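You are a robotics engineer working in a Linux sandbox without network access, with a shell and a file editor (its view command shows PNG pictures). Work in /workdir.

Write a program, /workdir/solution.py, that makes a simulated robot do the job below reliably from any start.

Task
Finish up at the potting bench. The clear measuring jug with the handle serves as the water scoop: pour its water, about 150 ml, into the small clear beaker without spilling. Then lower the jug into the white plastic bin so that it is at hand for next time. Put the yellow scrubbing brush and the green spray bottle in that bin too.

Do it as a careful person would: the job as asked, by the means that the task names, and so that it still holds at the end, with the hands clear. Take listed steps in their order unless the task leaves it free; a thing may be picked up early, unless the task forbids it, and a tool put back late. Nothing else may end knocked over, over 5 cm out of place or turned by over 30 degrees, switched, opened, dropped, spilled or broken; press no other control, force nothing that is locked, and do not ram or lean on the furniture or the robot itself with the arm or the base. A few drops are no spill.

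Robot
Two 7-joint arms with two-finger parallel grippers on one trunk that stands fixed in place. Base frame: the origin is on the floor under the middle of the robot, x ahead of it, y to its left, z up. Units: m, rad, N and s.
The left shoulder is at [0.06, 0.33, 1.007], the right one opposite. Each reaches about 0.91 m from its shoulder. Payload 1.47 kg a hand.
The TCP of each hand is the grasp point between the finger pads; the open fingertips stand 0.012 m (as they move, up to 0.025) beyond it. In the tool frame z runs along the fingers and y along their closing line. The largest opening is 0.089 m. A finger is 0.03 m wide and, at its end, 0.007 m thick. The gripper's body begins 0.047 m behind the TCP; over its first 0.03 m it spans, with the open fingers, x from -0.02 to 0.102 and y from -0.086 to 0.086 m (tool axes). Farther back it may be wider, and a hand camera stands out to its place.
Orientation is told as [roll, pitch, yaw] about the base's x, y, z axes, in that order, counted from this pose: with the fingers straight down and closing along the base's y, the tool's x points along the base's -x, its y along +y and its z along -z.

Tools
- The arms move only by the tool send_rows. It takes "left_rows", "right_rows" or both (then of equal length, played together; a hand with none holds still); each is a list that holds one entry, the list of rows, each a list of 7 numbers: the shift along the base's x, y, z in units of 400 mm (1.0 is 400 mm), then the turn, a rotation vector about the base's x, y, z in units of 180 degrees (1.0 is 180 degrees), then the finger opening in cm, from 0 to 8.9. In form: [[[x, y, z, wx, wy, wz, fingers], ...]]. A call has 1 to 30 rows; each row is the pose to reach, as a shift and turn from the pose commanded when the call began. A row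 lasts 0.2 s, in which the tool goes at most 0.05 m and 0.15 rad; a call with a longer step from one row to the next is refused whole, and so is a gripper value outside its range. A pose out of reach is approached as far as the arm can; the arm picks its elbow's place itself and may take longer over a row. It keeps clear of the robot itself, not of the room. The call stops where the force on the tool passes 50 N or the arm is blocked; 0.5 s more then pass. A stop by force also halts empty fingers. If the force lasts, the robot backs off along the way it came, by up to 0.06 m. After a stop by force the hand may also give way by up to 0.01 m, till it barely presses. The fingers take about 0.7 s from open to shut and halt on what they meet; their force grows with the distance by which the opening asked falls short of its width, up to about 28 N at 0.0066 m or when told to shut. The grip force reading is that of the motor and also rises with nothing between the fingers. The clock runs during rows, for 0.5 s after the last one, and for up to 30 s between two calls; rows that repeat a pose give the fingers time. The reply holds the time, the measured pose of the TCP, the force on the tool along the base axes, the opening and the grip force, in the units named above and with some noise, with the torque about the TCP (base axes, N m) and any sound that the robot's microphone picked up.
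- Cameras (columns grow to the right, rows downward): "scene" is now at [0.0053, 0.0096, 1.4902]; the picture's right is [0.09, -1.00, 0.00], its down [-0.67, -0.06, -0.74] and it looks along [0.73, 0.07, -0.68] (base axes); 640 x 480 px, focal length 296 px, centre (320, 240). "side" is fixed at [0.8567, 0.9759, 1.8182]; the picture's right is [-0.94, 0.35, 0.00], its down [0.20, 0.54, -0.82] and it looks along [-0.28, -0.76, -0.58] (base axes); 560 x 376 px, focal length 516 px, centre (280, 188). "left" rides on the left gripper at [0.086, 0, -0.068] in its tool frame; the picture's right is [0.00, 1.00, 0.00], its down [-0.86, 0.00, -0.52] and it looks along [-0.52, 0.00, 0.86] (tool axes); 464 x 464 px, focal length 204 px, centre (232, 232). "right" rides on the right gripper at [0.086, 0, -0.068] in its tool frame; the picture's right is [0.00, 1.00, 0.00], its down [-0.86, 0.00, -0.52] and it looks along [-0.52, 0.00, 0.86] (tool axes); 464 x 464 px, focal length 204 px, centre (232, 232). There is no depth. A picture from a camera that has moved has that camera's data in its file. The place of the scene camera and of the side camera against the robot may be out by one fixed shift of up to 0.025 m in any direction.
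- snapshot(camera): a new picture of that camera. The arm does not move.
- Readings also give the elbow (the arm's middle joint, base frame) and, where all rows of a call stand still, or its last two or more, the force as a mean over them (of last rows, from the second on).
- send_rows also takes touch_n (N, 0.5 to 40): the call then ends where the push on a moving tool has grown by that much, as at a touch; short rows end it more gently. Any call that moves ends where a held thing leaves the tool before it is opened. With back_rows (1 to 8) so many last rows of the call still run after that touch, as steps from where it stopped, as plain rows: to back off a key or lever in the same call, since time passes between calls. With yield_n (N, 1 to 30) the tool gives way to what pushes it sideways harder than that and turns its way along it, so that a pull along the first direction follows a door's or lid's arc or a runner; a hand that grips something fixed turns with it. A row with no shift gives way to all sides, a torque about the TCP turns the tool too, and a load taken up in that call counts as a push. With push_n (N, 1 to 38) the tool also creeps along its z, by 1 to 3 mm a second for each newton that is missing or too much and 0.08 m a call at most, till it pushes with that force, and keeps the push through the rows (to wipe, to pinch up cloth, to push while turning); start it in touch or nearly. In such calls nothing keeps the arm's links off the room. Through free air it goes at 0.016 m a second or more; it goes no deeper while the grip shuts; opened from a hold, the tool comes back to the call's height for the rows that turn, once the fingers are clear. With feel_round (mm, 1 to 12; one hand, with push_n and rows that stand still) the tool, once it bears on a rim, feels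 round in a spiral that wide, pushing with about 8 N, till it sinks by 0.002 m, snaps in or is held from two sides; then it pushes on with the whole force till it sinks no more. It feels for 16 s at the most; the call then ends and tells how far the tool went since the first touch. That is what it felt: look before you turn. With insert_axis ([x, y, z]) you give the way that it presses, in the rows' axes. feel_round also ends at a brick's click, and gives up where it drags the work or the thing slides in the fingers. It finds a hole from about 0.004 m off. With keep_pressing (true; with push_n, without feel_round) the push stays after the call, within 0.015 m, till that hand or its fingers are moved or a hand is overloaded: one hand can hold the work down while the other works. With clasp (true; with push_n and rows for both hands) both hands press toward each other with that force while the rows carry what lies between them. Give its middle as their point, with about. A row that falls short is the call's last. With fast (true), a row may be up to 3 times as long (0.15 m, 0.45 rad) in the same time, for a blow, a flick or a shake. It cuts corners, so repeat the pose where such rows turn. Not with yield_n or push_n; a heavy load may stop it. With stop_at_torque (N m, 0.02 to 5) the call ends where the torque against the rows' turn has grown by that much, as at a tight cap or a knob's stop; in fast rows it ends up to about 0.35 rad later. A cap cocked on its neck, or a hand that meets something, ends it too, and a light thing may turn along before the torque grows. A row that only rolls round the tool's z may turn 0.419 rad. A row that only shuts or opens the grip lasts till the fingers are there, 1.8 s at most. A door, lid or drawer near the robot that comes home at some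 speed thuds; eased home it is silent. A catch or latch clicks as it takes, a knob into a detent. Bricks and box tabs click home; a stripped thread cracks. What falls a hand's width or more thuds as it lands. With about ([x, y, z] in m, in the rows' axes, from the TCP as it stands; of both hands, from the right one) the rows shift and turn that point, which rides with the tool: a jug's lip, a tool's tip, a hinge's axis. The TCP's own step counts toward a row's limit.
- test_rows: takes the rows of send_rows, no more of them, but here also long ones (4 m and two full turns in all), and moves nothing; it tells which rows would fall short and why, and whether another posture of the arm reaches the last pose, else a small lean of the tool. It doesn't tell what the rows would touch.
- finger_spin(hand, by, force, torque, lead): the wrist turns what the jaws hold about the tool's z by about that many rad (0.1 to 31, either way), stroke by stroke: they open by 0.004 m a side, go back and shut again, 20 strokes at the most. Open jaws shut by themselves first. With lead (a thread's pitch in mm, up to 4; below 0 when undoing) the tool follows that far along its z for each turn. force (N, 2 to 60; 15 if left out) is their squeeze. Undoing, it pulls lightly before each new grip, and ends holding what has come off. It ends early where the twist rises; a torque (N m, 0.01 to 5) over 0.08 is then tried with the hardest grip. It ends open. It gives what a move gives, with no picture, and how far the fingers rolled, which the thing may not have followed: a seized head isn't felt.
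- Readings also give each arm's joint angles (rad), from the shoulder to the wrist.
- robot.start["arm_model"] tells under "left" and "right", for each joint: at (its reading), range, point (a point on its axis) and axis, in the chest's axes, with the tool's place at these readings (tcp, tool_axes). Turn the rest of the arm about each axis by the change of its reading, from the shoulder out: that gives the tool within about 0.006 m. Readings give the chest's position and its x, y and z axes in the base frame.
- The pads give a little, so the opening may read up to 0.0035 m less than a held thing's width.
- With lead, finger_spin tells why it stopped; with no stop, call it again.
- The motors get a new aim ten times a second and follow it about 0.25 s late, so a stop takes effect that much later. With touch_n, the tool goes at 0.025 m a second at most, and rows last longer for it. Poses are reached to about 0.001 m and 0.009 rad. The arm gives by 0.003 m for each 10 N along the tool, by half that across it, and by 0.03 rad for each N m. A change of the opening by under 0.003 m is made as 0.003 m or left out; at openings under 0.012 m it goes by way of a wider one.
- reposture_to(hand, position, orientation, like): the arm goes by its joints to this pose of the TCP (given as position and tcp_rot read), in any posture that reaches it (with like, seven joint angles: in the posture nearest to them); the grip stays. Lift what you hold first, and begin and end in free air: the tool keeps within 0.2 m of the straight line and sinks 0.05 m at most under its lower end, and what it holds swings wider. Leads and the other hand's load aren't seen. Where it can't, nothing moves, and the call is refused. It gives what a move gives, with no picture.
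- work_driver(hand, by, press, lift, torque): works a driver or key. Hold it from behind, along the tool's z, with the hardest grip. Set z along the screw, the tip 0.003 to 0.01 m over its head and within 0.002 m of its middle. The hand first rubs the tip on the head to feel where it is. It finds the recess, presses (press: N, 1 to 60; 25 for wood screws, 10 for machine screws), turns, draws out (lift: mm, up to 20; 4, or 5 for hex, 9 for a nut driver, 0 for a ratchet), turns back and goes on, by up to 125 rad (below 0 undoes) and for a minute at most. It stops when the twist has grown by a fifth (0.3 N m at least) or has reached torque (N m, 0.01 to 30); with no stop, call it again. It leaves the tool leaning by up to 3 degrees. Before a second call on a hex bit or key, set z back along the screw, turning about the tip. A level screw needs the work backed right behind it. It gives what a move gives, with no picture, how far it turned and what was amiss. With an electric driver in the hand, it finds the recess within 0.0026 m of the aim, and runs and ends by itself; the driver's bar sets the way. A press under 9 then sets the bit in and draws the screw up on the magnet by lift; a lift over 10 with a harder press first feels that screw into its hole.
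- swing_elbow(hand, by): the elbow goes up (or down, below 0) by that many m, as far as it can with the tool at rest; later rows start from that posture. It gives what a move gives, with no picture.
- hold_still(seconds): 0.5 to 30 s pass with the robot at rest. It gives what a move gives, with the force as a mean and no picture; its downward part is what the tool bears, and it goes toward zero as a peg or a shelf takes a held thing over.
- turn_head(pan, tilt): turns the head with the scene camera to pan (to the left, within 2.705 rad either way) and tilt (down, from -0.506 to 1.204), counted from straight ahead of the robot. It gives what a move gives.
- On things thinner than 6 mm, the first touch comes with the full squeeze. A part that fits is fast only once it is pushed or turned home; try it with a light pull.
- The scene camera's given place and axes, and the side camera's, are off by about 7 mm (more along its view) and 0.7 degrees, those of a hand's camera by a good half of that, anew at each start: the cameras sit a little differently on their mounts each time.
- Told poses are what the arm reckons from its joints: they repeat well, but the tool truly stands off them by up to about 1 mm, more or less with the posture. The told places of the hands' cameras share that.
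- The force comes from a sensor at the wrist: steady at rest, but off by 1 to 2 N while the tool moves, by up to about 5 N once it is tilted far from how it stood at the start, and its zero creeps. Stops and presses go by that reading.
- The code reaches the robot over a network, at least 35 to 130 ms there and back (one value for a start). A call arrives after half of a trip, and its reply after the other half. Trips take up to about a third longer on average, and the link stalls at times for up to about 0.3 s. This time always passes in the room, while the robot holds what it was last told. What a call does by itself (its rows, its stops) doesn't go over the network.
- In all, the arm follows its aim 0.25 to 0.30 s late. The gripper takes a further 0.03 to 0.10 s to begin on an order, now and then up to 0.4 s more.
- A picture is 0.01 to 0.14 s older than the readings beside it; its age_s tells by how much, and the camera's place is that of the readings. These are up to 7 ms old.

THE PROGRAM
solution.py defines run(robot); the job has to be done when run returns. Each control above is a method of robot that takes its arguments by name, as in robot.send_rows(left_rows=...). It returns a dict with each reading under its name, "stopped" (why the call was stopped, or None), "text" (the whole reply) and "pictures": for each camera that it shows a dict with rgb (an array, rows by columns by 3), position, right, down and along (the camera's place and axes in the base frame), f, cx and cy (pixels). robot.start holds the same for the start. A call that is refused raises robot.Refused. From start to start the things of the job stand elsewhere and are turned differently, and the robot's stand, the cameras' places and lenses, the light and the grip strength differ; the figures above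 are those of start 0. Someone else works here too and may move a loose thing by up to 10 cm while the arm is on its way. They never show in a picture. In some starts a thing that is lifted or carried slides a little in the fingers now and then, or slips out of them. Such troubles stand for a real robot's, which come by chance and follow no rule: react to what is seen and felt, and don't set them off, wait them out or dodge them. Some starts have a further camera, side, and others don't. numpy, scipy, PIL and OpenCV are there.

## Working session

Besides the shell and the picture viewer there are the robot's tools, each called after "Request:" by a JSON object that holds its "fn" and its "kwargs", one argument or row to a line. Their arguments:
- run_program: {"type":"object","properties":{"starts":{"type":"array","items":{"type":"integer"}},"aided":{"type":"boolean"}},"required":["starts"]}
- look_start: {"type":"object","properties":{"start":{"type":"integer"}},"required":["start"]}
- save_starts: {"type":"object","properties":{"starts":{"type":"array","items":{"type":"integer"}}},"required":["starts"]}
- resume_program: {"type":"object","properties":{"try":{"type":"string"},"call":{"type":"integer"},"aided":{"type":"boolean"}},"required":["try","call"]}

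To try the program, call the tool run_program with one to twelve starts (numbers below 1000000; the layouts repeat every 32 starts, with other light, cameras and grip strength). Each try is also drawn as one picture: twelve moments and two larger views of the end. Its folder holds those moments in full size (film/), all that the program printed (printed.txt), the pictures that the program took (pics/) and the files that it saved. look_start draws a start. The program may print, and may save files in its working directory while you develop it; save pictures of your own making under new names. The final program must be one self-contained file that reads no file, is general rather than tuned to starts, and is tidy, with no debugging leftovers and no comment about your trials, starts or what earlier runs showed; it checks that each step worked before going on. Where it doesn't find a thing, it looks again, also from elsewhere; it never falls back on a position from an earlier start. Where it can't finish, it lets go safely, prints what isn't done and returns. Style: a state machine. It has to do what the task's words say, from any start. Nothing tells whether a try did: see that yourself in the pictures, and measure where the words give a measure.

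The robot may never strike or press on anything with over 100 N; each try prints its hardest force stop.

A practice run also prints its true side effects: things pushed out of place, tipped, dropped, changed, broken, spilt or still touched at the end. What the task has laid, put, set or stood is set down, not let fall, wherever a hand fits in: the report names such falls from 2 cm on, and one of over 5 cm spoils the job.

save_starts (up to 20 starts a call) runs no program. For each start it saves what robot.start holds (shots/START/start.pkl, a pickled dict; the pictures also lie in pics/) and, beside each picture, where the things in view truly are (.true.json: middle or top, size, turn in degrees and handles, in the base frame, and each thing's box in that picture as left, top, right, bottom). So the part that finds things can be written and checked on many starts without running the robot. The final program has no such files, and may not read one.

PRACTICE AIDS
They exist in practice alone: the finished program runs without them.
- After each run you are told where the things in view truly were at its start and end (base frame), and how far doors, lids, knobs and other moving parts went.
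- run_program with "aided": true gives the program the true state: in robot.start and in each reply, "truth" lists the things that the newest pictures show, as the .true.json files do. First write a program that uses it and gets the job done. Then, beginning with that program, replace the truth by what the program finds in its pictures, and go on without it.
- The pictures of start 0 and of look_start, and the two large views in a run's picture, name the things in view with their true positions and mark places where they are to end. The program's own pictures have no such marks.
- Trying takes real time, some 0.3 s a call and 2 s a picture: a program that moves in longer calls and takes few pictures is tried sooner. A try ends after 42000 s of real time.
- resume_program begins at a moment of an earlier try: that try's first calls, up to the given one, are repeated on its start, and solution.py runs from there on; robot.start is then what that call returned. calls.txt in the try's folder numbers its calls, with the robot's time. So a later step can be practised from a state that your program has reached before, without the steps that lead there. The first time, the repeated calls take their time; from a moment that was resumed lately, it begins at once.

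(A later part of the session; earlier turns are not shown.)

```bash
cd /workdir && ls && wc -l src/*.py solution.py && cat build.sh
```

```text
__pycache__
a1.py
a2.py
after.py
an.py
an1.py
an2.py
base.py
bs.py
bs1.py
build.sh
c1.py
c2.py
c3.py
c4.py
c5.py
col.py
dv.py
e1.py
e2.py
e3.py
e4.py
e5.py
e6.py
ed1.py
ed2.py
ed3.py
ev_hold.py
fake.py
g1.py
g2.py
gc.py
h1.py
h2.py
h3.py
hold_cases.pkl
hv.py
k1.py
k2.py
k3.py
k4.py
k5.py
ld.py
mk_bottle.py
mk_hold.py
mont.py
offline.py
old
op1.py
op2.py
op3.py
op4.py
p_pour.py
patch1.py
pics
pl.py
probe2.py
probe_head.py
q1.py
q2.py
q3.py
q4.py
q5.py
rect.py
runs
rv.py
seq.py
shots
solution.py
src
start0
story.py
sub.py
summ.py
t1.py
t2.py
t3.py
tj.py
trace.py
v
v3.py
watch.py
   321 src/a_geometry.py
   118 src/b_arm.py
   395 src/c_plan.py
   517 src/d_eyes.py
    36 src/d_eyes_aided.py
   104 src/e_body.py
   534 src/f_job.py
    18 src/z_drop.py
    37 src/z_record.py
  1989 solution.py
  4069 total
#!/bin/bash
cd /workdir/src
case $1 in
 aided) cat a_geometry.py b_arm.py c_plan.py d_eyes_aided.py e_body.py f_job.py z_record.py > ../solution.py;;
 record) cat a_geometry.py b_arm.py c_plan.py e_body.py d_eyes.py f_job.py z_record.py > ../solution.py;;
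 drop) cat a_geometry.py b_arm.py c_plan.py e_body.py d_eyes.py f_job.py z_record.py z_drop.py > ../solution.py;;
 *) cat a_geometry.py b_arm.py c_plan.py e_body.py d_eyes.py f_job.py > ../solution.py;;
esac
python3 -m py_compile ../solution.py && wc -l ../solution.py
```

```bash
cd /workdir && sed -n 1,420p src/f_job.py
```

```text
# ---------------------------------------------------------------- the job

STOW_ORDER = ("jug", "brush", "bottle")
MOST_STEPS, MOST_ERRANDS, MOST_SETBACKS = 240, 10, 3      # in all, for one thing, and in one errand
PARKED = (0.30, 0.58, 1.28, -0.55, 0.9)
LOOKOUTS = [(0.33, 0.30, 1.29, -0.25, 0.85), (0.50, 0.22, 1.27, -0.2, 0.8), (0.45, 0.48, 1.26, -0.7, 0.85),
            (0.35, 0.48, 1.29, 0.2, 0.6)]
# The pour: the tilts to pass in degrees, the turn of one row in rad, and whether to check the aim first.
POUR_STEPS = [((30, 45), 0.05, True), ((52, 62), 0.025, True), ((75,), 0.008, True), ((78, 88), 0.0085, False),
              ((100,), 0.02, False)]
LEAST_WATER, LEAST_WEIGHT = 0.6, 0.5      # N
LONGEST_SLIDE = 0.011                     # in the fingers; after more, the grip is no longer trusted
UP = np.array([0.0, 0.0, 1.0])


def other(hand):
    return HANDS[hand == "left"]


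@dataclass
class Pour:
    beaker: np.ndarray     # the pose that the lip is aimed at
    heading: float
    extra: float
    load: float            # on the hand, before the jug is tipped


@dataclass
class Errand:
    """What one hand is doing with one thing."""
    name: str
    hand: str
    grip: Grip
    hover: np.ndarray             # the posture from which it comes
    spot: np.ndarray = None       # where on the bench to set it down, if it is only taken for a better grip
    hold: np.ndarray = None       # the tool's pose in the thing's frame, while it is held
    seen: np.ndarray = None       # the same, as the hand's camera sees it
    pour: Pour = None             # while it is over the beaker
    goal: np.ndarray = None       # the thing's pose where it is being set down
    over: np.ndarray = None       # the tool's pose high over that, once it has started down
    setbacks: int = 0             # troubles since it was gripped; after a few, it is set down for a new grip

    @property
    def label(self):
        return SHAPES[self.name].label

    @property
    def has_slid(self):
        return length((self.hold - self.grip.tool)[:3, 3]) > LONGEST_SLIDE


class Job:
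    """The state machine. Each state is a method that does one step, checks it, and returns the next state.

    begin > survey > choose > approach > take > (bring_to_beaker > pour > tip_back >)
        draw_in > bring > set_down > check_place > survey ...
    What has slid in the fingers goes by put_back to set_down. A state that raises Trouble is followed by recover.
    """

    def __init__(self, robot):
        self.body = Body(robot)
        self.eyes = Eyes(self.body)
        self.parked = {hand: arm.posture_at(*PARKED) for hand, arm in self.body.arms.items()}
        self.lookout = {hand: arm.posture_at(*LOOKOUTS[0]) for hand, arm in self.body.arms.items()}
        self.grips = {"pour": pouring_grips(), "jug": jug_grips(), "brush": brush_grips(), "bottle": bottle_grips(),
                      "lying bottle": lying_bottle_grips()}
        self.errands_begun = dict.fromkeys(STOW_ORDER, 0)
        self.world = None
        self.errand = None
        self.tight = False        # whether the errand makes do with narrow gaps
        self.blocked_spots = []
        self.times_emptied, self.water_out = 0, 0.0
        self.stowed = set()
        self.given_up = {}        # the reason for each thing, or for "water"

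    def run(self):
        state = self.begin
        for _ in range(MOST_STEPS):
            try:
                state = state()
            except Trouble as trouble:
                print(f"Trouble in {state.__name__}: {trouble}.")
                state = self.recover
            if state is None:
                break
        self.let_go()
        self.report()

    # ---- what is left to do

    @property
    def poured(self):
        return self.times_emptied > 0 and self.water_out > LEAST_WATER

    def must_pour(self, name):
        return name == "jug" and not self.poured and "water" not in self.given_up

    def left_to_stow(self):
        return [name for name in STOW_ORDER if name not in self.stowed and name not in self.given_up]

    def report(self):
        undone = [] if self.poured else [("water", "the water is not poured into the beaker")]
        undone += [(name, f"the {SHAPES[name].label} is not in the bin") for name in STOW_ORDER
                   if name not in self.stowed]
        for key, text in undone:
            print(f"Not done: {text} ({self.given_up.get(key, 'the job was broken off')}).")
        if not undone:
            print("Done: the water is in the beaker; the jug, the brush and the spray bottle are in the bin.")

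    # ---- seeing

    def note(self, name, pose):
        """Enters a thing's pose in the map. What is in the bin goes along when the bin is moved."""
        if name == "bin" and name in self.world.things:
            before = self.world.things[name]
            pose = pose @ turn_z(np.pi * (np.cos(yaw_of(pose) - yaw_of(before)) < 0))
            if has_moved(before, pose, 0.012, rad(4)):
                for inside in self.stowed:
                    self.world = self.world.moved(inside, pose @ invert(before) @ self.world.things[inside])
        self.world = self.world.moved(name, pose)

    def find(self, name, views):
        """Finds a thing: near its last place, or else anywhere. Returns whether it shows."""
        finder, handled = Finder(name, views, self.world), self.errands_begun.get(name, 0) > 0
        pose = finder.around(self.world.things[name]) if name in self.world.things else None
        if pose is None or handled:
            pose = finder.anywhere(may_lie=handled, unless=pose)
        if pose is not None:
            self.note(name, pose)
        return pose is not None

    def look_for(self, names):
        """Looks from one lookout after the other until these things have shown. Returns those that have not."""
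        for lookout in LOOKOUTS:
            self.go_to_lookout(lookout)
            views = self.eyes.look()
            self.world = self.world or self.eyes.get_bearings(views)
            names = [name for name in names if not self.find(name, views)]
            if not names:
                break
        if self.poured:
            self.follow_up("beaker", views)
        return names

    def follow_up(self, name, views):
        """Measures a thing near its last place. Returns whether it shows there."""
        pose = Finder(name, views, self.world).around(self.world.things[name])
        if pose is not None:
            self.note(name, pose)
        return pose is not None

    def confirm(self, name, views, planned, distance, angle):
        """Measures a thing anew, and checks that the plan made for it still holds."""
        if not self.follow_up(name, views):
            raise Trouble(f"the {SHAPES[name].label} does not show where it was")
        if has_moved(planned, self.world.things[name], distance, angle):
            raise Trouble(f"the {SHAPES[name].label} has been moved")

    def holds_something(self):
        return self.errand is not None and self.errand.hold is not None and self.body.width(self.errand.hand) > 0.002

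    def check_hold(self):
        """Checks that the thing is still in the fingers, and measures how it sits there. Returns the hand's view."""
        errand, tool = self.errand, self.body.tool(self.errand.hand)
        if not self.holds_something():
            raise Trouble(f"the {errand.label} is no longer in the fingers")
        views = self.eyes.look(errand.hand)
        finder = Finder(errand.name, views, self.world)
        if errand.seen is None:
            errand.seen = finder.as_seen(tool, errand.hold)
        else:
            back = invert(finder.slide(tool, errand.seen, errand.grip.catches))
            errand.hold, errand.seen = errand.hold @ back, errand.seen @ back
        self.note(errand.name, tool @ invert(errand.hold))
        return views

    def look_all_round(self):
        """Checks the hold, and returns the views of all cameras."""
        return self.check_hold() + self.eyes.look(other(self.errand.hand), "scene")

    # ---- planning

    def planner(self, hand, name=None, world=None, other_joints=None):
        rest = self.parked[other(hand)] if other_joints is None else other_joints
        arms = self.body.arms
        return Planner(arms[hand], world or self.world, arms[other(hand)].solids(rest), name, self.tight)

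    def held_plans(self):
        errand = self.errand
        return Plans(cost=np.zeros(1), choice=np.zeros(1, int), joints=self.body.joints(errand.hand)[None],
                     grip=errand.hold[None], leaving=errand.grip.leaving(errand.hold)[None])

    def ways_on(self, name, hand, world):
        """The grips, and the ways in which this hand can do all that is next for the thing."""
        planner = self.planner(hand, name, world)
        if self.must_pour(name):
            return self.grips["pour"], planner.pours(planner.takes(self.grips["pour"], self.lookout[hand]))
        grips = self.grips[world.kind_of(name)]
        return grips, planner.stows(planner.takes(grips, self.lookout[hand], 8))

    def sparing(self, name, ways, world, count=12):
        """The cost and the way to stow a thing that is the cheapest together with stowing the later ones."""
        later = self.left_to_stow()[self.left_to_stow().index(name) + 1:]
        for spot in self.blocked_spots:
            ways.cost = ways.cost + 15 * (length((ways.goal - spot)[:, :2, 3]) < 0.03)
        ways, best = ways.best(count, cell_of(ways.goal, 0.04)), (np.inf, None)
        for k, cost in enumerate(ways.cost):
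            if cost + USUAL_COST * len(later) < best[0]:
                cost += self.cost_to_stow(later[0], world.moved(name, ways.goal[k])) if later else 0
                best = min(best, (cost, ways[k:k + 1]), key=lambda option: option[0])
        return best

    def cost_to_stow(self, name, world):
        """Of this thing, with the hand on its side, and of those after it."""
        hand = HANDS[int(world.things[name][1, 3] < 0)]
        planner = self.planner(hand, name, world)
        takes = planner.takes(self.grips[world.kind_of(name)], self.lookout[hand], 8)
        ways = planner.stows(takes)
        if len(ways):
            return self.sparing(name, ways, world, 3)[0]
        return 30.0 if len(takes) else 60.0

    def way_to_regrip(self, name, plans_of):
        """The cost, the hand and the way to set the thing down on the bench so that a hand can go on with it."""
        options = []
        for hand, taker in itertools.product(plans_of, HANDS):
            handy = (0.48, 0.13 * self.body.arms[taker].outward)
            ways = self.planner(hand, name).shifts(plans_of[hand], handy)
            if len(ways):
                ways = ways.best(8, np.round(yaw_of(ways.goal) / rad(60)))
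                options += [(ways.cost[k] + 0.5 * k, hand, taker, ways[k:k + 1]) for k in range(len(ways))]
        best = (np.inf, None, None)
        for cost, hand, taker, way in sorted(options, key=lambda option: option[0]):
            if cost + 4 > best[0]:
                break
            onward = self.ways_on(name, taker, self.world.moved(name, way.goal[0]))[1]
            if len(onward) and cost + onward.cost.min() < best[0]:
                best = (cost + onward.cost.min(), hand, way)
        return best

    def errands_for(self, name):
        """The (cost, errand) of each hand that can deal with the thing, and of a detour if those are poor."""
        options = []
        for hand in HANDS:
            grips, ways = self.ways_on(name, hand, self.world)
            if len(ways):
                cost = ways.cost.min()
                way = (ways if self.must_pour(name) else self.sparing(name, ways, self.world)[1])[0]
                options.append((cost, Errand(name, hand, grips[way.choice], way.hover)))
        if all(cost > REGRIP_COST + 6 for cost, _ in options):
            grips = self.grips[self.world.kind_of(name)]
            takes = {hand: self.planner(hand, name).takes(grips, self.lookout[hand], 10) for hand in HANDS}
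            cost, hand, way = self.way_to_regrip(name, takes)
            if way is not None:
                way = way[0]
                options.append((cost + 4, Errand(name, hand, grips[way.choice], way.hover, way.goal)))
        return options

    # ---- moving

    def draw_back(self, hand, direction):
        """Takes an empty hand away: in this direction, or else straight up or back, as far as there is room."""
        tool = self.body.tool(hand)
        steps = [far * way for far in (HOVER, CLOSE_BY) for way in (direction, UP, -tool[:3, 2])]
        targets = shift(*np.transpose(steps)) @ tool
        plans = Plans(cost=np.zeros(1), joints=self.body.joints(hand)[None]).branch(target=targets)
        plans = self.planner(hand, self.errand and self.errand.name).play(plans, targets[:, None])
        self.body.follow(hand, [plans.target[0] if len(plans) else shift(*0.04 * direction) @ tool], pace=0.015)

    def open_and_leave(self, by_way_of=None):
        errand, body = self.errand, self.body
        body.set_fingers(errand.hand, errand.grip.opening)
        errand.hold = None
        if by_way_of is not None and has_moved(body.tool(errand.hand), by_way_of, 0.004, rad(4)):
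            body.follow(errand.hand, [by_way_of], pace=0.003, twist=0.03, touch_n=9)
        thing = body.tool(errand.hand) @ invert(errand.grip.tool)
        self.draw_back(errand.hand, thing[:3, :3] @ errand.grip.way_out)

    def swing_to(self, hand, joints):
        """Takes an empty hand to a posture, by a clear way."""
        for _ in range(3):
            now = self.body.joints(hand)
            if np.abs(now - joints).max() < 0.15:
                return
            if self.world is None:
                way = [joints]
            else:
                way = self.planner(hand, other_joints=self.body.joints(other(hand))).swings(now, joints[None])[0]
            if way is not None:
                for posture in way:
                    self.body.swing(hand, posture)
                return
            self.draw_back(hand, UP)
        raise Trouble(f"the {hand} arm has no clear way")

    def go_to_lookout(self, lookout):
        """Raises both hands high over the bench, where their cameras see all of it."""
        for hand in sorted(HANDS, key=lambda hand: -self.body.tool(hand)[0, 3]):
            if np.abs(self.body.joints(hand) - self.lookout[hand]).max() > 0.8:
                self.swing_to(hand, self.parked[hand])
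        for hand, arm in self.body.arms.items():
            self.body.follow(hand, [arm.pose_at(*lookout)], pace=0.045)

    def tip(self, degrees, twist):
        errand, pour = self.errand, self.errand.pour
        route = pouring_pose(pour.beaker, pour.heading, pour.extra, rad(degrees)) @ errand.hold
        self.body.follow(errand.hand, route, pace=0.012, twist=twist)

    def carry_on(self):
        """The state that goes on with what is held. Water is only poured from a sound grip."""
        errand = self.errand
        if errand.spot is not None:
            return self.bring
        if self.must_pour(errand.name):
            return self.bring if errand.has_slid or errand.setbacks >= MOST_SETBACKS else self.bring_to_beaker
        return self.draw_in

    def let_go(self):
        """Leaves nothing in the hands, and the hands clear."""
        with suppress(Trouble):
            if self.holds_something():
                self.body.lower_until_borne(self.errand.hand, 0.3)
            if self.errand:
                self.open_and_leave()

    # ---- states

    def begin(self):
        self.body.call("turn_head", pan=0.0, tilt=0.72)
        return self.survey

    def survey(self):
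        """Finds all that is still needed."""
        self.errand = None
        for name in self.look_for(["bin", *self.left_to_stow()] + ["beaker"] * self.must_pour("jug")):
            affected = {"bin": ("water", *STOW_ORDER), "beaker": ("water", "jug"), "jug": ("water", "jug")}
            for key in affected.get(name, (name,)):
                self.given_up[key] = f"the {SHAPES[name].label} was not found"
        return self.choose

    def choose(self):
        """Picks the next thing, the hand and the grip."""
        if not self.left_to_stow():
            return None
        name = self.left_to_stow()[0]
        if self.must_pour(name) and has_fallen(self.world.things[name]):
            self.given_up["water"] = "the jug fell over"
        for tight in (False, True):
            self.tight = tight
            options = self.errands_for(name) if self.errands_begun[name] < MOST_ERRANDS else []
            if options:
                self.errand = min(options, key=lambda option: option[0])[1]
                self.errands_begun[name] += 1
                self.errand.grip.cost += FAILED_COST      # taken back if the grip works
                return self.approach
        if self.world.in_bin(name):
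            self.stowed.add(name)
        else:
            self.given_up[name] = "no hand could take it there"
        return self.choose

    def approach(self):
        """Brings the open hand close, and measures the thing at each stop until two looks agree."""
        errand, body = self.errand, self.body
        planned = self.world.things[errand.name]
        self.swing_to(other(errand.hand), self.parked[other(errand.hand)])
        body.set_fingers(errand.hand, errand.grip.opening)
        self.swing_to(errand.hand, errand.hover)
        distance = HOVER
        for _ in range(6):
            before = self.world.things[errand.name]
            self.confirm(errand.name, self.eyes.look(errand.hand), planned, 0.025, rad(15))
            now = self.world.things[errand.name]
            if distance == CLOSE_BY and not has_moved(before, now, 0.006, rad(6)):
                return self.take
            distance = CLOSE_BY
            body.follow(errand.hand, [now @ errand.grip.backed_off(distance)], pace=0.02)
        raise Trouble(f"the {errand.label} does not show steadily")

    def take(self):
        """Grips and lifts the thing, and checks that it hangs as it should."""
        errand, body = self.errand, self.body
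        pose = self.world.things[errand.name]
        body.follow(errand.hand, [pose @ errand.grip.backed_off(CLOSE_BY), pose @ errand.grip.tool], pace=0.005,
                    touch_n=4)
        empty = body.load(errand.hand)
        if abs(body.set_fingers(errand.hand, 0.0) - errand.grip.width) > 0.006:
            raise Trouble(f"the fingers did not close on the {errand.label} as they should")
        errand.hold = errand.grip.tool
        errand.grip.cost -= FAILED_COST
        self.check_hold()
        body.follow(errand.hand, [shift(z=0.025) @ body.tool(errand.hand)], pace=0.008)
        weight = body.load(errand.hand) - empty
        self.check_hold()
        return self.put_back if weight < LEAST_WEIGHT or errand.has_slid else self.carry_on()

    def put_back(self):
        """Stands the thing on the bench right below the hand, for a new grip."""
        errand = self.errand
        pose = self.world.things[errand.name]
        if not has_fallen(pose):
            pose = place(*pose[:3, 3], yaw_of(pose))
        errand.goal = errand.spot = shift(z=BENCH - SHAPES[errand.name].lowest(pose)) @ pose
        self.body.follow(errand.hand, [shift(z=0.015) @ errand.goal @ errand.hold], pace=0.004, twist=0.03)
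        return self.set_down

    def bring_to_beaker(self):
        errand, body = self.errand, self.body
        pours = self.planner(errand.hand, "jug").pours(self.held_plans())
        if not len(pours):
            return self.bring
        body.follow(errand.hand, pours.route[0], pace=0.02, twist=0.08)
        errand.pour = Pour(self.world.things["beaker"], pours.heading[0], pours.extra[0], body.load(errand.hand))
        return self.pour

    def pour(self):
        """Tips the jug slowly about its lip. Until the water runs, the grip and the beaker are measured anew."""
        errand = self.errand
        planned = errand.pour.beaker
        for degrees, twist, check in POUR_STEPS:
```

```bash
cd /workdir && sed -n 420,540p src/f_job.py
```

```text
        for degrees, twist, check in POUR_STEPS:
            if check:
                self.confirm("beaker", self.check_hold(), planned, 0.02, np.inf)
                errand.pour.beaker = self.world.things["beaker"]
                if errand.has_slid:
                    raise Trouble("the jug has slid in the fingers")
            self.tip(degrees, twist)
        self.body.call("hold_still", seconds=1.5)
        self.times_emptied += 1
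        return self.tip_back

    def tip_back(self):
        """Rights the jug, and weighs how much water has left it."""
        errand, body = self.errand, self.body
        tilt = np.degrees(tilt_of(body.tool(errand.hand) @ invert(errand.hold)))
        self.tip([degrees for degrees in (78, 62, 45) if degrees < tilt - 3] + [20], 0.08)
        self.water_out += errand.pour.load - body.load(errand.hand)
        errand.pour = None
        if self.times_emptied > 1 and not self.poured:
            self.given_up["water"] = "none came out of the jug"
        if self.must_pour("jug"):
            self.find("beaker", self.look_all_round())
        else:
            self.check_hold()
        return self.carry_on()

    def draw_in(self):
        """Before the thing is lifted over the bin's rim, it is carried low to a safe part of the bench."""
        errand = self.errand
        if SHAPES[errand.name].lowest(self.world.things[errand.name]) < BENCH + BIN_HEIGHT:
            planner = self.planner(errand.hand, errand.name)
            ways = planner.stows(planner.low_moves(self.held_plans()))
            if len(ways):
                self.body.follow(errand.hand, ways.via[:1], pace=0.02)
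                self.check_hold()
                if errand.has_slid:
                    return self.put_back
        return self.bring

    def bring(self):
        """Carries the thing to just over its spot: in the bin, or on the bench if it needs a new grip."""
        errand, body = self.errand, self.body
        planner, planned, ways = self.planner(errand.hand, errand.name), self.world.things["bin"], []
        if errand.spot is not None:
            ways = planner.sets_down(self.held_plans(), errand.spot[None], [0.0], OVER_BENCH, (0.0,))
        elif not self.must_pour(errand.name) and errand.setbacks < MOST_SETBACKS:
            ways = planner.stows(self.held_plans())
            ways = self.sparing(errand.name, ways, self.world)[1] if len(ways) else ways
        if not len(ways):
            ways = self.way_to_regrip(errand.name, {errand.hand: self.held_plans()})[2]
        if ways is None:
            ways = planner.shifts(self.held_plans(), body.tool(errand.hand)[:2, 3])
        if not len(ways):
            self.let_go()
            return self.survey
        errand.goal, hold = ways.goal[0], errand.hold
        body.follow(errand.hand, ways.route[0, :4], pace=0.025)
        self.confirm("bin", self.look_all_round(), planned, 0.012, rad(4))
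        if has_moved(hold, errand.hold, 0.004, rad(2)):
            return self.bring
        errand.over = body.tool(errand.hand)
        body.follow(errand.hand, [shift(z=LAST_DROP) @ errand.goal @ errand.hold], pace=0.005, touch_n=4)
        return self.set_down

    def set_down(self):
        """Lowers the thing until it stands, and lets go."""
        errand = self.errand
        self.body.lower_until_borne(errand.hand, LAST_DROP + 0.025)
        if not self.holds_something():
            raise Trouble(f"the {errand.label} is no longer in the fingers")
        self.note(errand.name, errand.goal)
        self.open_and_leave(errand.goal @ errand.grip.tool if errand.grip.catches else None)
        return self.check_place

    def check_place(self):
        """Looks where the thing has come to stand: from close by, or else from the lookouts."""
        errand = self.errand
        views = self.eyes.look(errand.hand)
        if errand.name == "jug" and self.world.in_bin("jug"):
            self.note("jug", Finder("jug", views, self.world, JUG_IN_BIN).near(errand.goal))
        elif not self.follow_up(errand.name, views) and self.look_for([errand.name]):
            return self.survey
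        if errand.spot is None and self.world.in_bin(errand.name):
            self.stowed.add(errand.name)
        return self.survey

    def recover(self):
        """Goes on with what is still held, after a new look. Else takes the hand away and starts afresh."""
        errand = self.errand
        self.body.call("hold_still", seconds=1.0)
        if self.holds_something():
            errand.setbacks += 1
            if errand.setbacks > 2 * MOST_SETBACKS:
                self.let_go()
                return self.survey
            if errand.pour:
                return self.tip_back
            if errand.over is not None:
                way_back, errand.over = errand.over, None
                self.blocked_spots.append(errand.goal)
                self.body.follow(errand.hand, [way_back], pace=0.01)
            views = self.look_all_round()
            for name in self.world.things.keys() - self.stowed - {errand.name}:
                self.follow_up(name, views)
            return self.carry_on()
        if errand:
            if errand.hold is not None:
                self.world = self.world.without(errand.name)
            with suppress(Trouble):
                self.open_and_leave()
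        return self.survey


def run(robot):
    Job(robot).run()
```

```bash
cd /workdir && cat src/c_plan.py
```

```text
# ---------------------------------------------------------------- ways to grip

@dataclass
class Grip:
    tool: np.ndarray       # the tool's pose in the thing's frame
    way_out: np.ndarray    # the direction, in the thing's frame, from which the hand comes
    opening: float         # of the fingers, before and after
    width: float           # what they read when shut on it
    cost: float
    catches: bool          # whether the thing, if it slides, comes to rest on the fingers

    def backed_off(self, distance):
        return shift(*self.way_out * distance) @ self.tool

    def leaving(self, hold):
        """The open hand's way out. To get from under what rests on it, it first goes back to where it gripped."""
        first = self.tool if self.catches else hold
        return np.array([first, shift(*self.way_out * HOVER) @ first])


def make_grip(tool, opening, width, cost, rise=0.0, catches=False):
    way_out = (0, 0, rise) - tool[:3, 2]
    return Grip(tool, way_out / length(way_out), opening, width, cost, catches)


def jug_grip(around, lean, side, cost):
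    """A deep pinch of the wall. It holds far more twist than a pinch of the narrow handle."""
    depth = 0.111 + 0.023 * lean
    at = shift(0.048 + 0.066 * depth, side * 0.0065 * np.sin(lean), depth)
    tool = turn_z(around) @ at @ turn_y(rad(5)) @ turn_z(side * np.pi / 2) @ turn_y(lean) @ FINGERS_DOWN
    return make_grip(tool, 0.044, 0.007, cost, rise=0.7)


def pouring_grips():
    """Beside the handle, leaning toward the spout, so that the hand's camera has the lip in view."""
    return [jug_grip(-side * rad(around), rad(lean), side, 0.01 * abs(around - 75) + 0.02 * abs(lean - 30))
            for side in (-1, 1) for around in (50, 75, 100) for lean in (25, 35, 45)]


def jug_grips():
    return [jug_grip(rad(way * around), rad(lean), side, 0.01 * abs(lean - 25))
            for way in (-1, 1) for around in (45, 80, 115) for side in (-1, 1) for lean in (5, 25, 45)]


def brush_grips():
    """By its handle, or by the edge of its block if it lies on its side."""
    grips = []
    for end, lean, roll in itertools.product((0, np.pi), (-15, 0, 15, 30, 45), (0, -18, 18)):
        tool = place(-0.006, 0, 0.070, end) @ turn_x(rad(roll)) @ turn_y(rad(lean)) @ FINGERS_DOWN
        grips.append(make_grip(tool, HALF_OPEN, 0.0255, 0.015 * abs(lean - 10) + 0.15 * abs(roll), rise=0.5))
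    for side, end, lean in itertools.product((-1, 1), (0, np.pi), (0, 20, 40)):
        edge = shift(-0.005, side * 0.026, 0.017) @ turn_x(-side * rad(95))
        grips.append(make_grip(edge @ turn_z(end) @ turn_y(rad(lean)) @ FINGERS_DOWN, 0.06, 0.036, 2.0))
    return grips


def bottle_grips():
    """By the collar, where the head catches on the fingers if it slides, or by the head. All spare the trigger."""
    grips = []
    angles = [(25, 78), (45, 78), *itertools.product((65, 85, 100), (66, 78))]
    for side, (around, lean) in itertools.product((-1, 1), angles):
        height = 0.152 - 0.0006 * (78 - lean)
        tool = place(0, 0, height, side * rad(around)) @ turn_y(rad(lean)) @ FINGERS_DOWN @ shift(z=-0.01)
        cost = 0.015 * around + 0.1 * max(around - 85, 0) + 0.05 * (78 - lean)
        grips.append(make_grip(tool, HALF_OPEN if around < 50 else 0.046, 0.032, cost, catches=True))
    for end, lean in itertools.product((0, np.pi), rad([-15, 0, 20, 40, 55, 70, 82])):
        x, z = -0.018 * np.sin(lean) * bool(end), 0.184 + 0.025 * np.cos(lean) + 0.015 * abs(np.sin(lean))
        grips.append(make_grip(place(x, 0, z, end) @ turn_y(lean) @ FINGERS_DOWN, HALF_OPEN, 0.024, 3.5, rise=0.3))
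    return grips


def lying_bottle_grips():
    """Across its body, round its centre of weight."""
    grips = []
    for side, end, lean, roll in itertools.product((-1, 1), (0, np.pi), (52, 70, 90, 105, 118), (0, -20, 20)):
        over = place(0, 0, 0.058, side * np.pi / 2) @ shift(x=0.005) @ turn_z(rad(roll))
        tool = over @ turn_y(rad(lean)) @ turn_z(end) @ FINGERS_DOWN
        grips.append(make_grip(tool, WIDE_OPEN, 0.081, 0.02 * abs(lean - 80) + 0.1 * abs(roll)))
    return grips


# ---------------------------------------------------------------- planning

HOVER, CLOSE_BY = 0.13, 0.06      # how far from its grip the hand stops to look
FARTHEST_BACK = -0.75             # of the shoulder's second joint, in a posture that is reached by the joints
USUAL_COST, REGRIP_COST, LYING_COST = 5.0, 8.0, 14.0      # of stowing a thing, and what comes on top
FAILED_COST = 2.5                 # of a grip, for each time that it has come to nothing
EASY_REACH = 0.60                 # from a shoulder, for a thing that lies on the bench
LAST_DROP = 0.035                 # how far over its spot a thing is when it starts straight down
# Heights of a carried thing's foot over the bench, each with its cost.
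OVER_BENCH = ((0.045, 0.0), (0.125, 2.5))
OVER_RIM = ((0.122, 2.2), (0.142, 0.7), (0.185, 1.1))
# The lip during the pour: the jug's tilt in degrees, how far short of the beaker's middle, how high over its rim.
POUR_PATH = np.array([(20, 0.05, 0.085), (45, 0.028, 0.042), (62, 0.016, 0.021), (78, 0.016, 0.014),
                      (100, 0.012, 0.013)])
POUR_PATH[:, 0] = rad(POUR_PATH[:, 0])


def pouring_pose(beaker, heading, extra, tilt):
    """The jug's pose at a tilt. Its handle points along the heading; the lip is raised by the extra height."""
    back, up = (np.interp(tilt, POUR_PATH[:, 0], POUR_PATH[:, i]) for i in (1, 2))
    over = place(beaker[0, 3], beaker[1, 3], BENCH + BEAKER_HEIGHT + extra, heading)
    return over @ shift(back, 0, up) @ turn_y(-tilt) @ shift(*-JUG_LIP)


def gap_cost(gap):
    return 5 * np.maximum(1 - gap / 0.03, 0) ** 2


def cell_of(poses, size=0.03):
    """A number that is the same for poses close together."""
    return (np.round(poses[:, :2, 3] / size) @ (1000, 10) + np.round(yaw_of(poses) / rad(60))).astype(int)


class Plans:
    """Alternatives that are played through together: arrays with one entry for each."""

    def __init__(self, **columns):
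        self.__dict__.update(columns)

    def __len__(self):
        return len(self.cost)

    def __getitem__(self, index):
        return Plans(**{name: column[index] for name, column in vars(self).items()})

    def branch(self, **options):
        """Each alternative once with each of the options."""
        count = len(next(iter(options.values())))
        out = self[np.repeat(np.arange(len(self)), count)]
        vars(out).update({name: np.asarray(values)[np.tile(np.arange(count), len(self))]
                          for name, values in options.items()})
        return out

    def best(self, count, kinds=None, guess=0.0):
        """The cheapest ones, but spread over the kinds."""
        cost = self.cost + guess
        order = np.argsort(cost)
        if kinds is not None:
            seen = {}
            rank = [next(seen.setdefault(kind, itertools.count())) for kind in kinds[order].tolist()]
            order = order[np.argsort(cost[order] + 0.7 * np.array(rank), kind="stable")]
        return self[order[:count]]


class Planner:
    """Plays moves through for one arm and one thing, in a world with the other arm at rest.

    A tight planner is content with narrower gaps, and tries more grips.
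    """

    def __init__(self, arm, world, other_arm, name=None, tight=False):
        self.arm, self.world, self.name = arm, world, name
        self.margin, self.breadth = (0.002, 4) if tight else (0.006, 1)
        self.around = world.obstacles(without=name) + other_arm + [arm.column()]
        self.room = self.around + [world.bench()] + arm.trunk()
        self.elbow_room = world.obstacles(without=name) + [world.bench()]
        self.target = solids_at(name, world.things[name]) if name in world.things else []
        self.hand = hand_balls(WIDE_OPEN if world.kind_of(name) == "lying bottle" else HALF_OPEN)

    def hand_gap(self, tools, solids):
        return clearance(carry_points(tools, self.hand[:, :3]), self.hand[:, 3], solids)

    def gap(self, joints, grip=None, standing=False):
        """The least gap to the room, of the arm and of the thing held with the grip."""
        tool, links = self.arm.balls(joints)
        gap = np.min([self.hand_gap(tool, self.room),
                      clearance(links, LINK_RADII, self.room + (self.target if standing else [])),
                      clearance(links[:, -1:], ELBOW_REACH, self.elbow_room)], 0)
        if grip is not None:
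            gap = np.minimum(gap, clearance(carry_points(tool @ invert(grip), SHAPES[self.name].points), 0.0,
                                            self.around))
        return gap

    def stretch(self, tools):
        """How far the arm must stretch at the least for these poses: 0 at ease, 1 at its full length."""
        wrist = tools[..., :3, 3] - 0.247 * tools[..., :3, 2] - self.arm.shoulder
        along = np.sum(wrist * tools[..., :3, 2], -1)
        across = np.sqrt(np.maximum(np.sum(wrist ** 2, -1) - along ** 2, 0))
        return np.maximum(np.hypot(along, across - 0.076) - 0.55, 0) / 0.095

    def play(self, plans, route, holding=False, standing=False):
        """Follows each route (alternatives, poses, 4, 4) in straight lines; keeps and prices those that work."""
        good = self.stretch(route).max(1) < 1
        plans, route = plans[good], route[good]
        if not len(plans):
            return plans
        joints, grips = plans.joints.copy(), plans.grip if holding else None
        first_gap = self.gap(joints, grips, standing)
        least_gap = np.minimum(self.margin, first_gap - 0.002)     # what starts out closer may not get closer still
        least_room = np.minimum(0.07, self.arm.joint_room(joints) - 0.02)
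        gap, room, travel = np.full(len(plans), 1.0), np.full(len(plans), 1.0), np.zeros(len(plans))
        route = np.concatenate([self.arm.forward(joints)[0][:, None], route], 1)
        alive = np.ones(len(plans), bool)
        for leg in range(route.shape[1] - 1):
            move, spin = difference(route[:, leg], route[:, leg + 1])
            steps = np.ceil(np.maximum(length(move) / 0.02, length(spin) / 0.12) + 1e-6)
            for step in range(1, int(steps.max()) + 1):
                now = np.flatnonzero(alive & (steps >= step))
                if not len(now):
                    break
                share = (step / steps[now])[:, None]
                target = advance(route[now, leg], share * move[now], share * spin[now])
                change, _ = self.arm.correction(joints[now], target)
                rest, error = self.arm.correction(joints[now] + change, target)
                joints[now] += change + rest
                travel[now] += length(change)
                gap[now] = np.minimum(gap[now], self.gap(joints[now], grips[now] if holding else None, standing))
                room[now] = np.minimum(room[now], self.arm.joint_room(joints[now]))
                alive[now] = ((error < 0.008) & (np.abs(change).max(1) < 0.45) & (gap[now] > least_gap[now])
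                              & (room[now] > least_room[now]))
        plans.joints = joints
        plans.cost = plans.cost + 0.15 * travel + gap_cost(gap) + 4 * np.maximum(1 - room / 0.4, 0) ** 2
        return plans[alive]

    def swing_gap(self, start, end):
        """The least gap on the way from postures to postures by the joints."""
        share = np.linspace(0, 1, 25)[1:, None, None]
        joints = (start + share * (end - start)).reshape(-1, 7)
        gap = np.minimum(self.gap(joints, standing=True), self.hand_gap(self.arm.forward(joints)[0], self.target))
        return gap.reshape(24, -1).min(0)

    def raised(self, joints):
        """The same postures with the shoulder drawn back, which lifts the hand."""
        joints = joints.copy()
        joints[..., 1] = np.clip(FARTHEST_BACK, joints[..., 1] - 0.45, joints[..., 1])
        return joints

    def swings(self, start, ends):
        """For each end posture, the postures to pass on a clear way to it, or None."""
        start = np.tile(start, (len(ends), 1))
        ways = [None] * len(ends)
        for stops in ([], [self.raised(ends)], [self.raised(start), self.raised(ends)]):
            todo = np.flatnonzero([way is None for way in ways])
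            if len(todo):
                chain = [posture[todo] for posture in [start, *stops, ends]]
                gap = np.min([self.swing_gap(a, b) for a, b in zip(chain, chain[1:])], 0)
                need = np.minimum(0.04, np.minimum(self.gap(chain[0], standing=True),
                                                   self.gap(chain[-1], standing=True)) - 0.005)
                for k in np.flatnonzero(gap > np.maximum(need, 0.0)):
                    ways[todo[k]] = [posture[k] for posture in chain[1:]]
        return ways

    def takes(self, grips, start, count=40):
        """Ways to come from the start posture and grip the thing where it stands."""
        pose, count = self.world.things[self.name], count * self.breadth
        tools = np.array([grip.tool for grip in grips])
        index, joints = self.arm.postures(pose @ tools)
        plans = Plans(choice=index, grip=tools[index], joints=joints, gripping=joints.copy(),
                      cost=np.array([grip.cost for grip in grips])[index] + 0.2 * np.abs(joints[:, 2]))
        if len(plans):
            plans = plans[self.gap(joints, standing=True) > self.margin]
        hovers = pose @ np.array([grip.backed_off(HOVER) for grip in grips])
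        plans = self.play(plans, hovers[plans.choice, None], standing=True)
        plans = plans[plans.joints[:, 1] > FARTHEST_BACK]
        plans = plans.best(2 * count, plans.choice)
        plans.hover, plans.joints = plans.joints, plans.gripping
        plans = plans[np.array([way is not None for way in self.swings(start, plans.hover)], bool)]
        plans.leaving = np.array([grip.leaving(grip.tool) for grip in grips])[plans.choice]
        return plans.best(count, plans.choice)

    def attitudes(self, start, goal, shares):
        """The thing's tilt on the way, without its yaw and with its lowest point at zero: (count, shares, 4, 4)."""
        first, last = (difference(turn_z(yaw_of(pose)), pose)[1][:, None] @ turn_z(yaw_of(pose))[:, :3, :3]
                       * has_fallen(pose)[:, None, None] for pose in (start, goal))
        tilted = turn(first + shares[:, None] * (last - first))
        return shift(z=-SHAPES[self.name].lowest(tilted)) @ tilted

    def carries(self, plans, heights, shorts, count):
        """Adds the carry to each alternative's goal: up, over while turning either way round, and down.

        The high part may end short of the goal, which saves reach. The most promising are played through.
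        """
        if not len(plans):
            return plans
        shares = np.linspace(0, 1, 4)
        plans.start = self.arm.forward(plans.joints)[0] @ invert(plans.grip)
        plans.tilted_grips = self.attitudes(plans.start, plans.goal, shares) @ plans.grip[:, None]
        level, short, long_way = combinations(range(len(heights)), shorts, (0, 1))
        height, height_cost = np.array(heights)[level.astype(int)].T
        plans = plans.branch(height=height, height_cost=height_cost, short=short, long_way=long_way > 0)
        swing = wrap(yaw_of(plans.goal) - yaw_of(plans.start))
        plans.swing = np.where(plans.long_way, swing - np.copysign(2 * np.pi, swing), swing)
        plans = plans[np.abs(plans.swing) < 4.5]
        first, last = (plans.start @ plans.grip)[:, None, :2, 3], (plans.goal @ plans.grip)[:, None, :2, 3]
        outward = last - self.arm.shoulder[:2]
        last = last - plans.short[:, None, None] * outward / length(outward)[..., None]
        yaws = yaw_of(plans.start)[:, None] + shares * plans.swing[:, None]
        over = place(0, 0, BENCH + plans.height[:, None], yaws) @ plans.tilted_grips
        over[..., :2, 3] = first + shares[:, None] * (last - first)
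        down = np.stack([shift(z=plans.last_drop) @ plans.goal, plans.goal], 1) @ plans.grip[:, None]
        plans.route = np.concatenate([over, down], 1)
        over_edge = self.world.front + 0.04 - (plans.route @ invert(plans.grip)[:, None])[..., 0, 3].min(1)
        plans.cost = plans.cost + plans.height_cost + 8 * plans.short + 30 * np.maximum(over_edge, 0)
        stretch = self.stretch(plans.route).max(1)
        guess = (0.4 * np.abs(plans.swing) + 3 * stretch ** 2)[stretch < 1]
        plans = plans[stretch < 1]
        plans = plans.best(count, plans.kind * 10 + np.round(50 * plans.height), guess)
        return self.play(plans, plans.route, holding=True)

    def hand_fits(self, plans, poses):
        """The alternatives in which hand, wrist and thing are clear and in reach with the thing at these poses."""
        tools = poses @ plans.grip
        balls = np.vstack([self.hand, WRIST_BALLS])
        good = self.stretch(tools) < 1
        if good.any():
            good[good] = clearance(carry_points(tools[good], balls[:, :3]), balls[:, 3], self.room) > self.margin
        return good

    def thing_gap(self, poses):
        return clearance(carry_points(poses, SHAPES[self.name].points), 0.0, self.around)

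    def pours(self, plans, count=8):
        """Adds the carry to the beaker and the pour, which ends where it began."""
        beaker = self.world.things["beaker"]
        heading, extra = combinations(rad(np.arange(0, 360, 15)), (0.0, 0.012))
        free = np.all([self.thing_gap(pouring_pose(beaker, heading, extra, tilt)) > 0.006
                       for tilt in POUR_PATH[:, 0]], 0)
        if not (free.any() and len(plans)):
            return plans[:0]
        plans = plans.branch(heading=heading[free], extra=extra[free], last_drop=np.zeros(free.sum()))
        plans.cost = plans.cost + 200 * plans.extra
        for tilt in POUR_PATH[::-1, 0]:
            plans.goal = pouring_pose(beaker, plans.heading, plans.extra, tilt)
            plans = plans[self.hand_fits(plans, plans.goal)]
        plans.kind = plans.choice * 100 + np.round(plans.heading / rad(30))
        plans = self.carries(plans, OVER_BENCH, (0.0,), 1200)
        if not len(plans):
            return plans
        plans.at_beaker = plans.joints
        route = [pouring_pose(beaker, plans.heading, plans.extra, tilt) @ plans.grip for tilt in POUR_PATH[:, 0]]
        plans = self.play(plans, np.stack(route, 1), holding=True)
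        plans.joints = plans.at_beaker
        return self.priced_to_the_bin(plans.best(count, plans.choice))

    def priced_to_the_bin(self, pours):
        """The pours, best first, with the cost of stowing the jug afterwards: at once, or after a new grip."""
        pours.number = np.arange(len(pours))
        stows, costs = self.stows(pours), pours.cost + REGRIP_COST
        if len(stows):
            np.minimum.at(costs, stows.number, stows.cost)
        pours.cost = costs
        return pours.best(len(pours))

    def sets_down(self, plans, spots, costs, heights, shorts):
        """Adds the carry to one of the spots (poses of the thing), and the way out of the open hand."""
        if not (len(plans) and len(spots)):
            return plans[:0]
        plans = plans.branch(goal=spots, spot_cost=costs, kind=cell_of(spots),
                             last_drop=np.full(len(spots), LAST_DROP))
        plans.cost = plans.cost + plans.spot_cost
        plans = plans[self.hand_fits(plans, plans.goal)]
        plans = self.carries(plans.best(6000, plans.kind), heights, shorts, 1500)
        if not len(plans):
            return plans
        plans = self.play(plans, plans.goal[:, None] @ plans.leaving)
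        return plans.best(200, plans.kind)

    def stows(self, plans):
        """Adds the carry to a free spot in the bin. Only what has fallen over may be laid there."""
        x, y, yaw = combinations(np.linspace(-0.11, 0.11, 15), np.linspace(-0.14, 0.14, 19), np.arange(12) * rad(30))
        spots = self.world.things["bin"] @ place(x, y, BIN_FLOOR, yaw)
        if has_fallen(self.world.things[self.name]):
            spots = np.vstack([spots] + [spots @ attitude for attitude in SHAPES[self.name].lying()])
        spots = spots[self.world.within_walls(self.name, spots)]
        spots = spots[self.thing_gap(spots) > self.margin + 0.006] if len(spots) else spots
        return self.sets_down(plans, spots, LYING_COST * has_fallen(spots), OVER_RIM, (0.0, 0.05))

    def low_moves(self, plans):
        """Adds a straight carry close over the bench, to where a fall from higher up would do little harm."""
        tool = self.arm.forward(plans.joints)[0][0]
        thing = tool @ invert(plans.grip[0])
        x, y = combinations(*[np.linspace(-0.24, 0.24, 17)] * 2)
        moves = shift(x, y, BENCH + OVER_BENCH[0][0] - SHAPES[self.name].lowest(thing))
        middles = carry_points(moves @ thing, SHAPES[self.name].middle)[:, 0, :2]
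        off_edge = 0.2 - np.min(middles - (self.world.front, self.world.right_end), 1)
        on_beaker = 0.2 - length(middles - self.world.things.get("beaker", np.eye(4))[:2, 3])
        out_of_reach = length(np.abs(middles) - np.abs(self.arm.shoulder[:2])) - EASY_REACH
        plans = plans.branch(via=moves @ tool)
        plans.cost = plans.cost + 25 * np.maximum([off_edge, on_beaker, out_of_reach], 0).sum(0) + 4 * np.hypot(x, y)
        return self.play(plans, plans.via[:, None], holding=True).best(6)

    def shifts(self, plans, handy):
        """Adds the carry to a free spot on the bench, if possible near the handy place."""
        x, y, yaw = combinations(self.world.front + np.arange(0.08, 0.45, 0.04), np.arange(-0.44, 0.5, 0.04),
                                 rad(np.arange(0, 360, 30)))
        spots = place(x, y, BENCH, yaw)
        points = carry_points(spots, SHAPES[self.name].points)
        gap = self.thing_gap(spots)
        on_bench = points[..., 0].min(1) > self.world.front + 0.01
        free = on_bench & (gap > 0.025) & ~self.world.within_walls(self.name, spots)
        costs = 12 * length(spots[:, :2, 3] - handy) + 30 * (0.06 - gap)
        return self.sets_down(plans, spots[free], costs[free], OVER_BENCH, (0.0,))
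```

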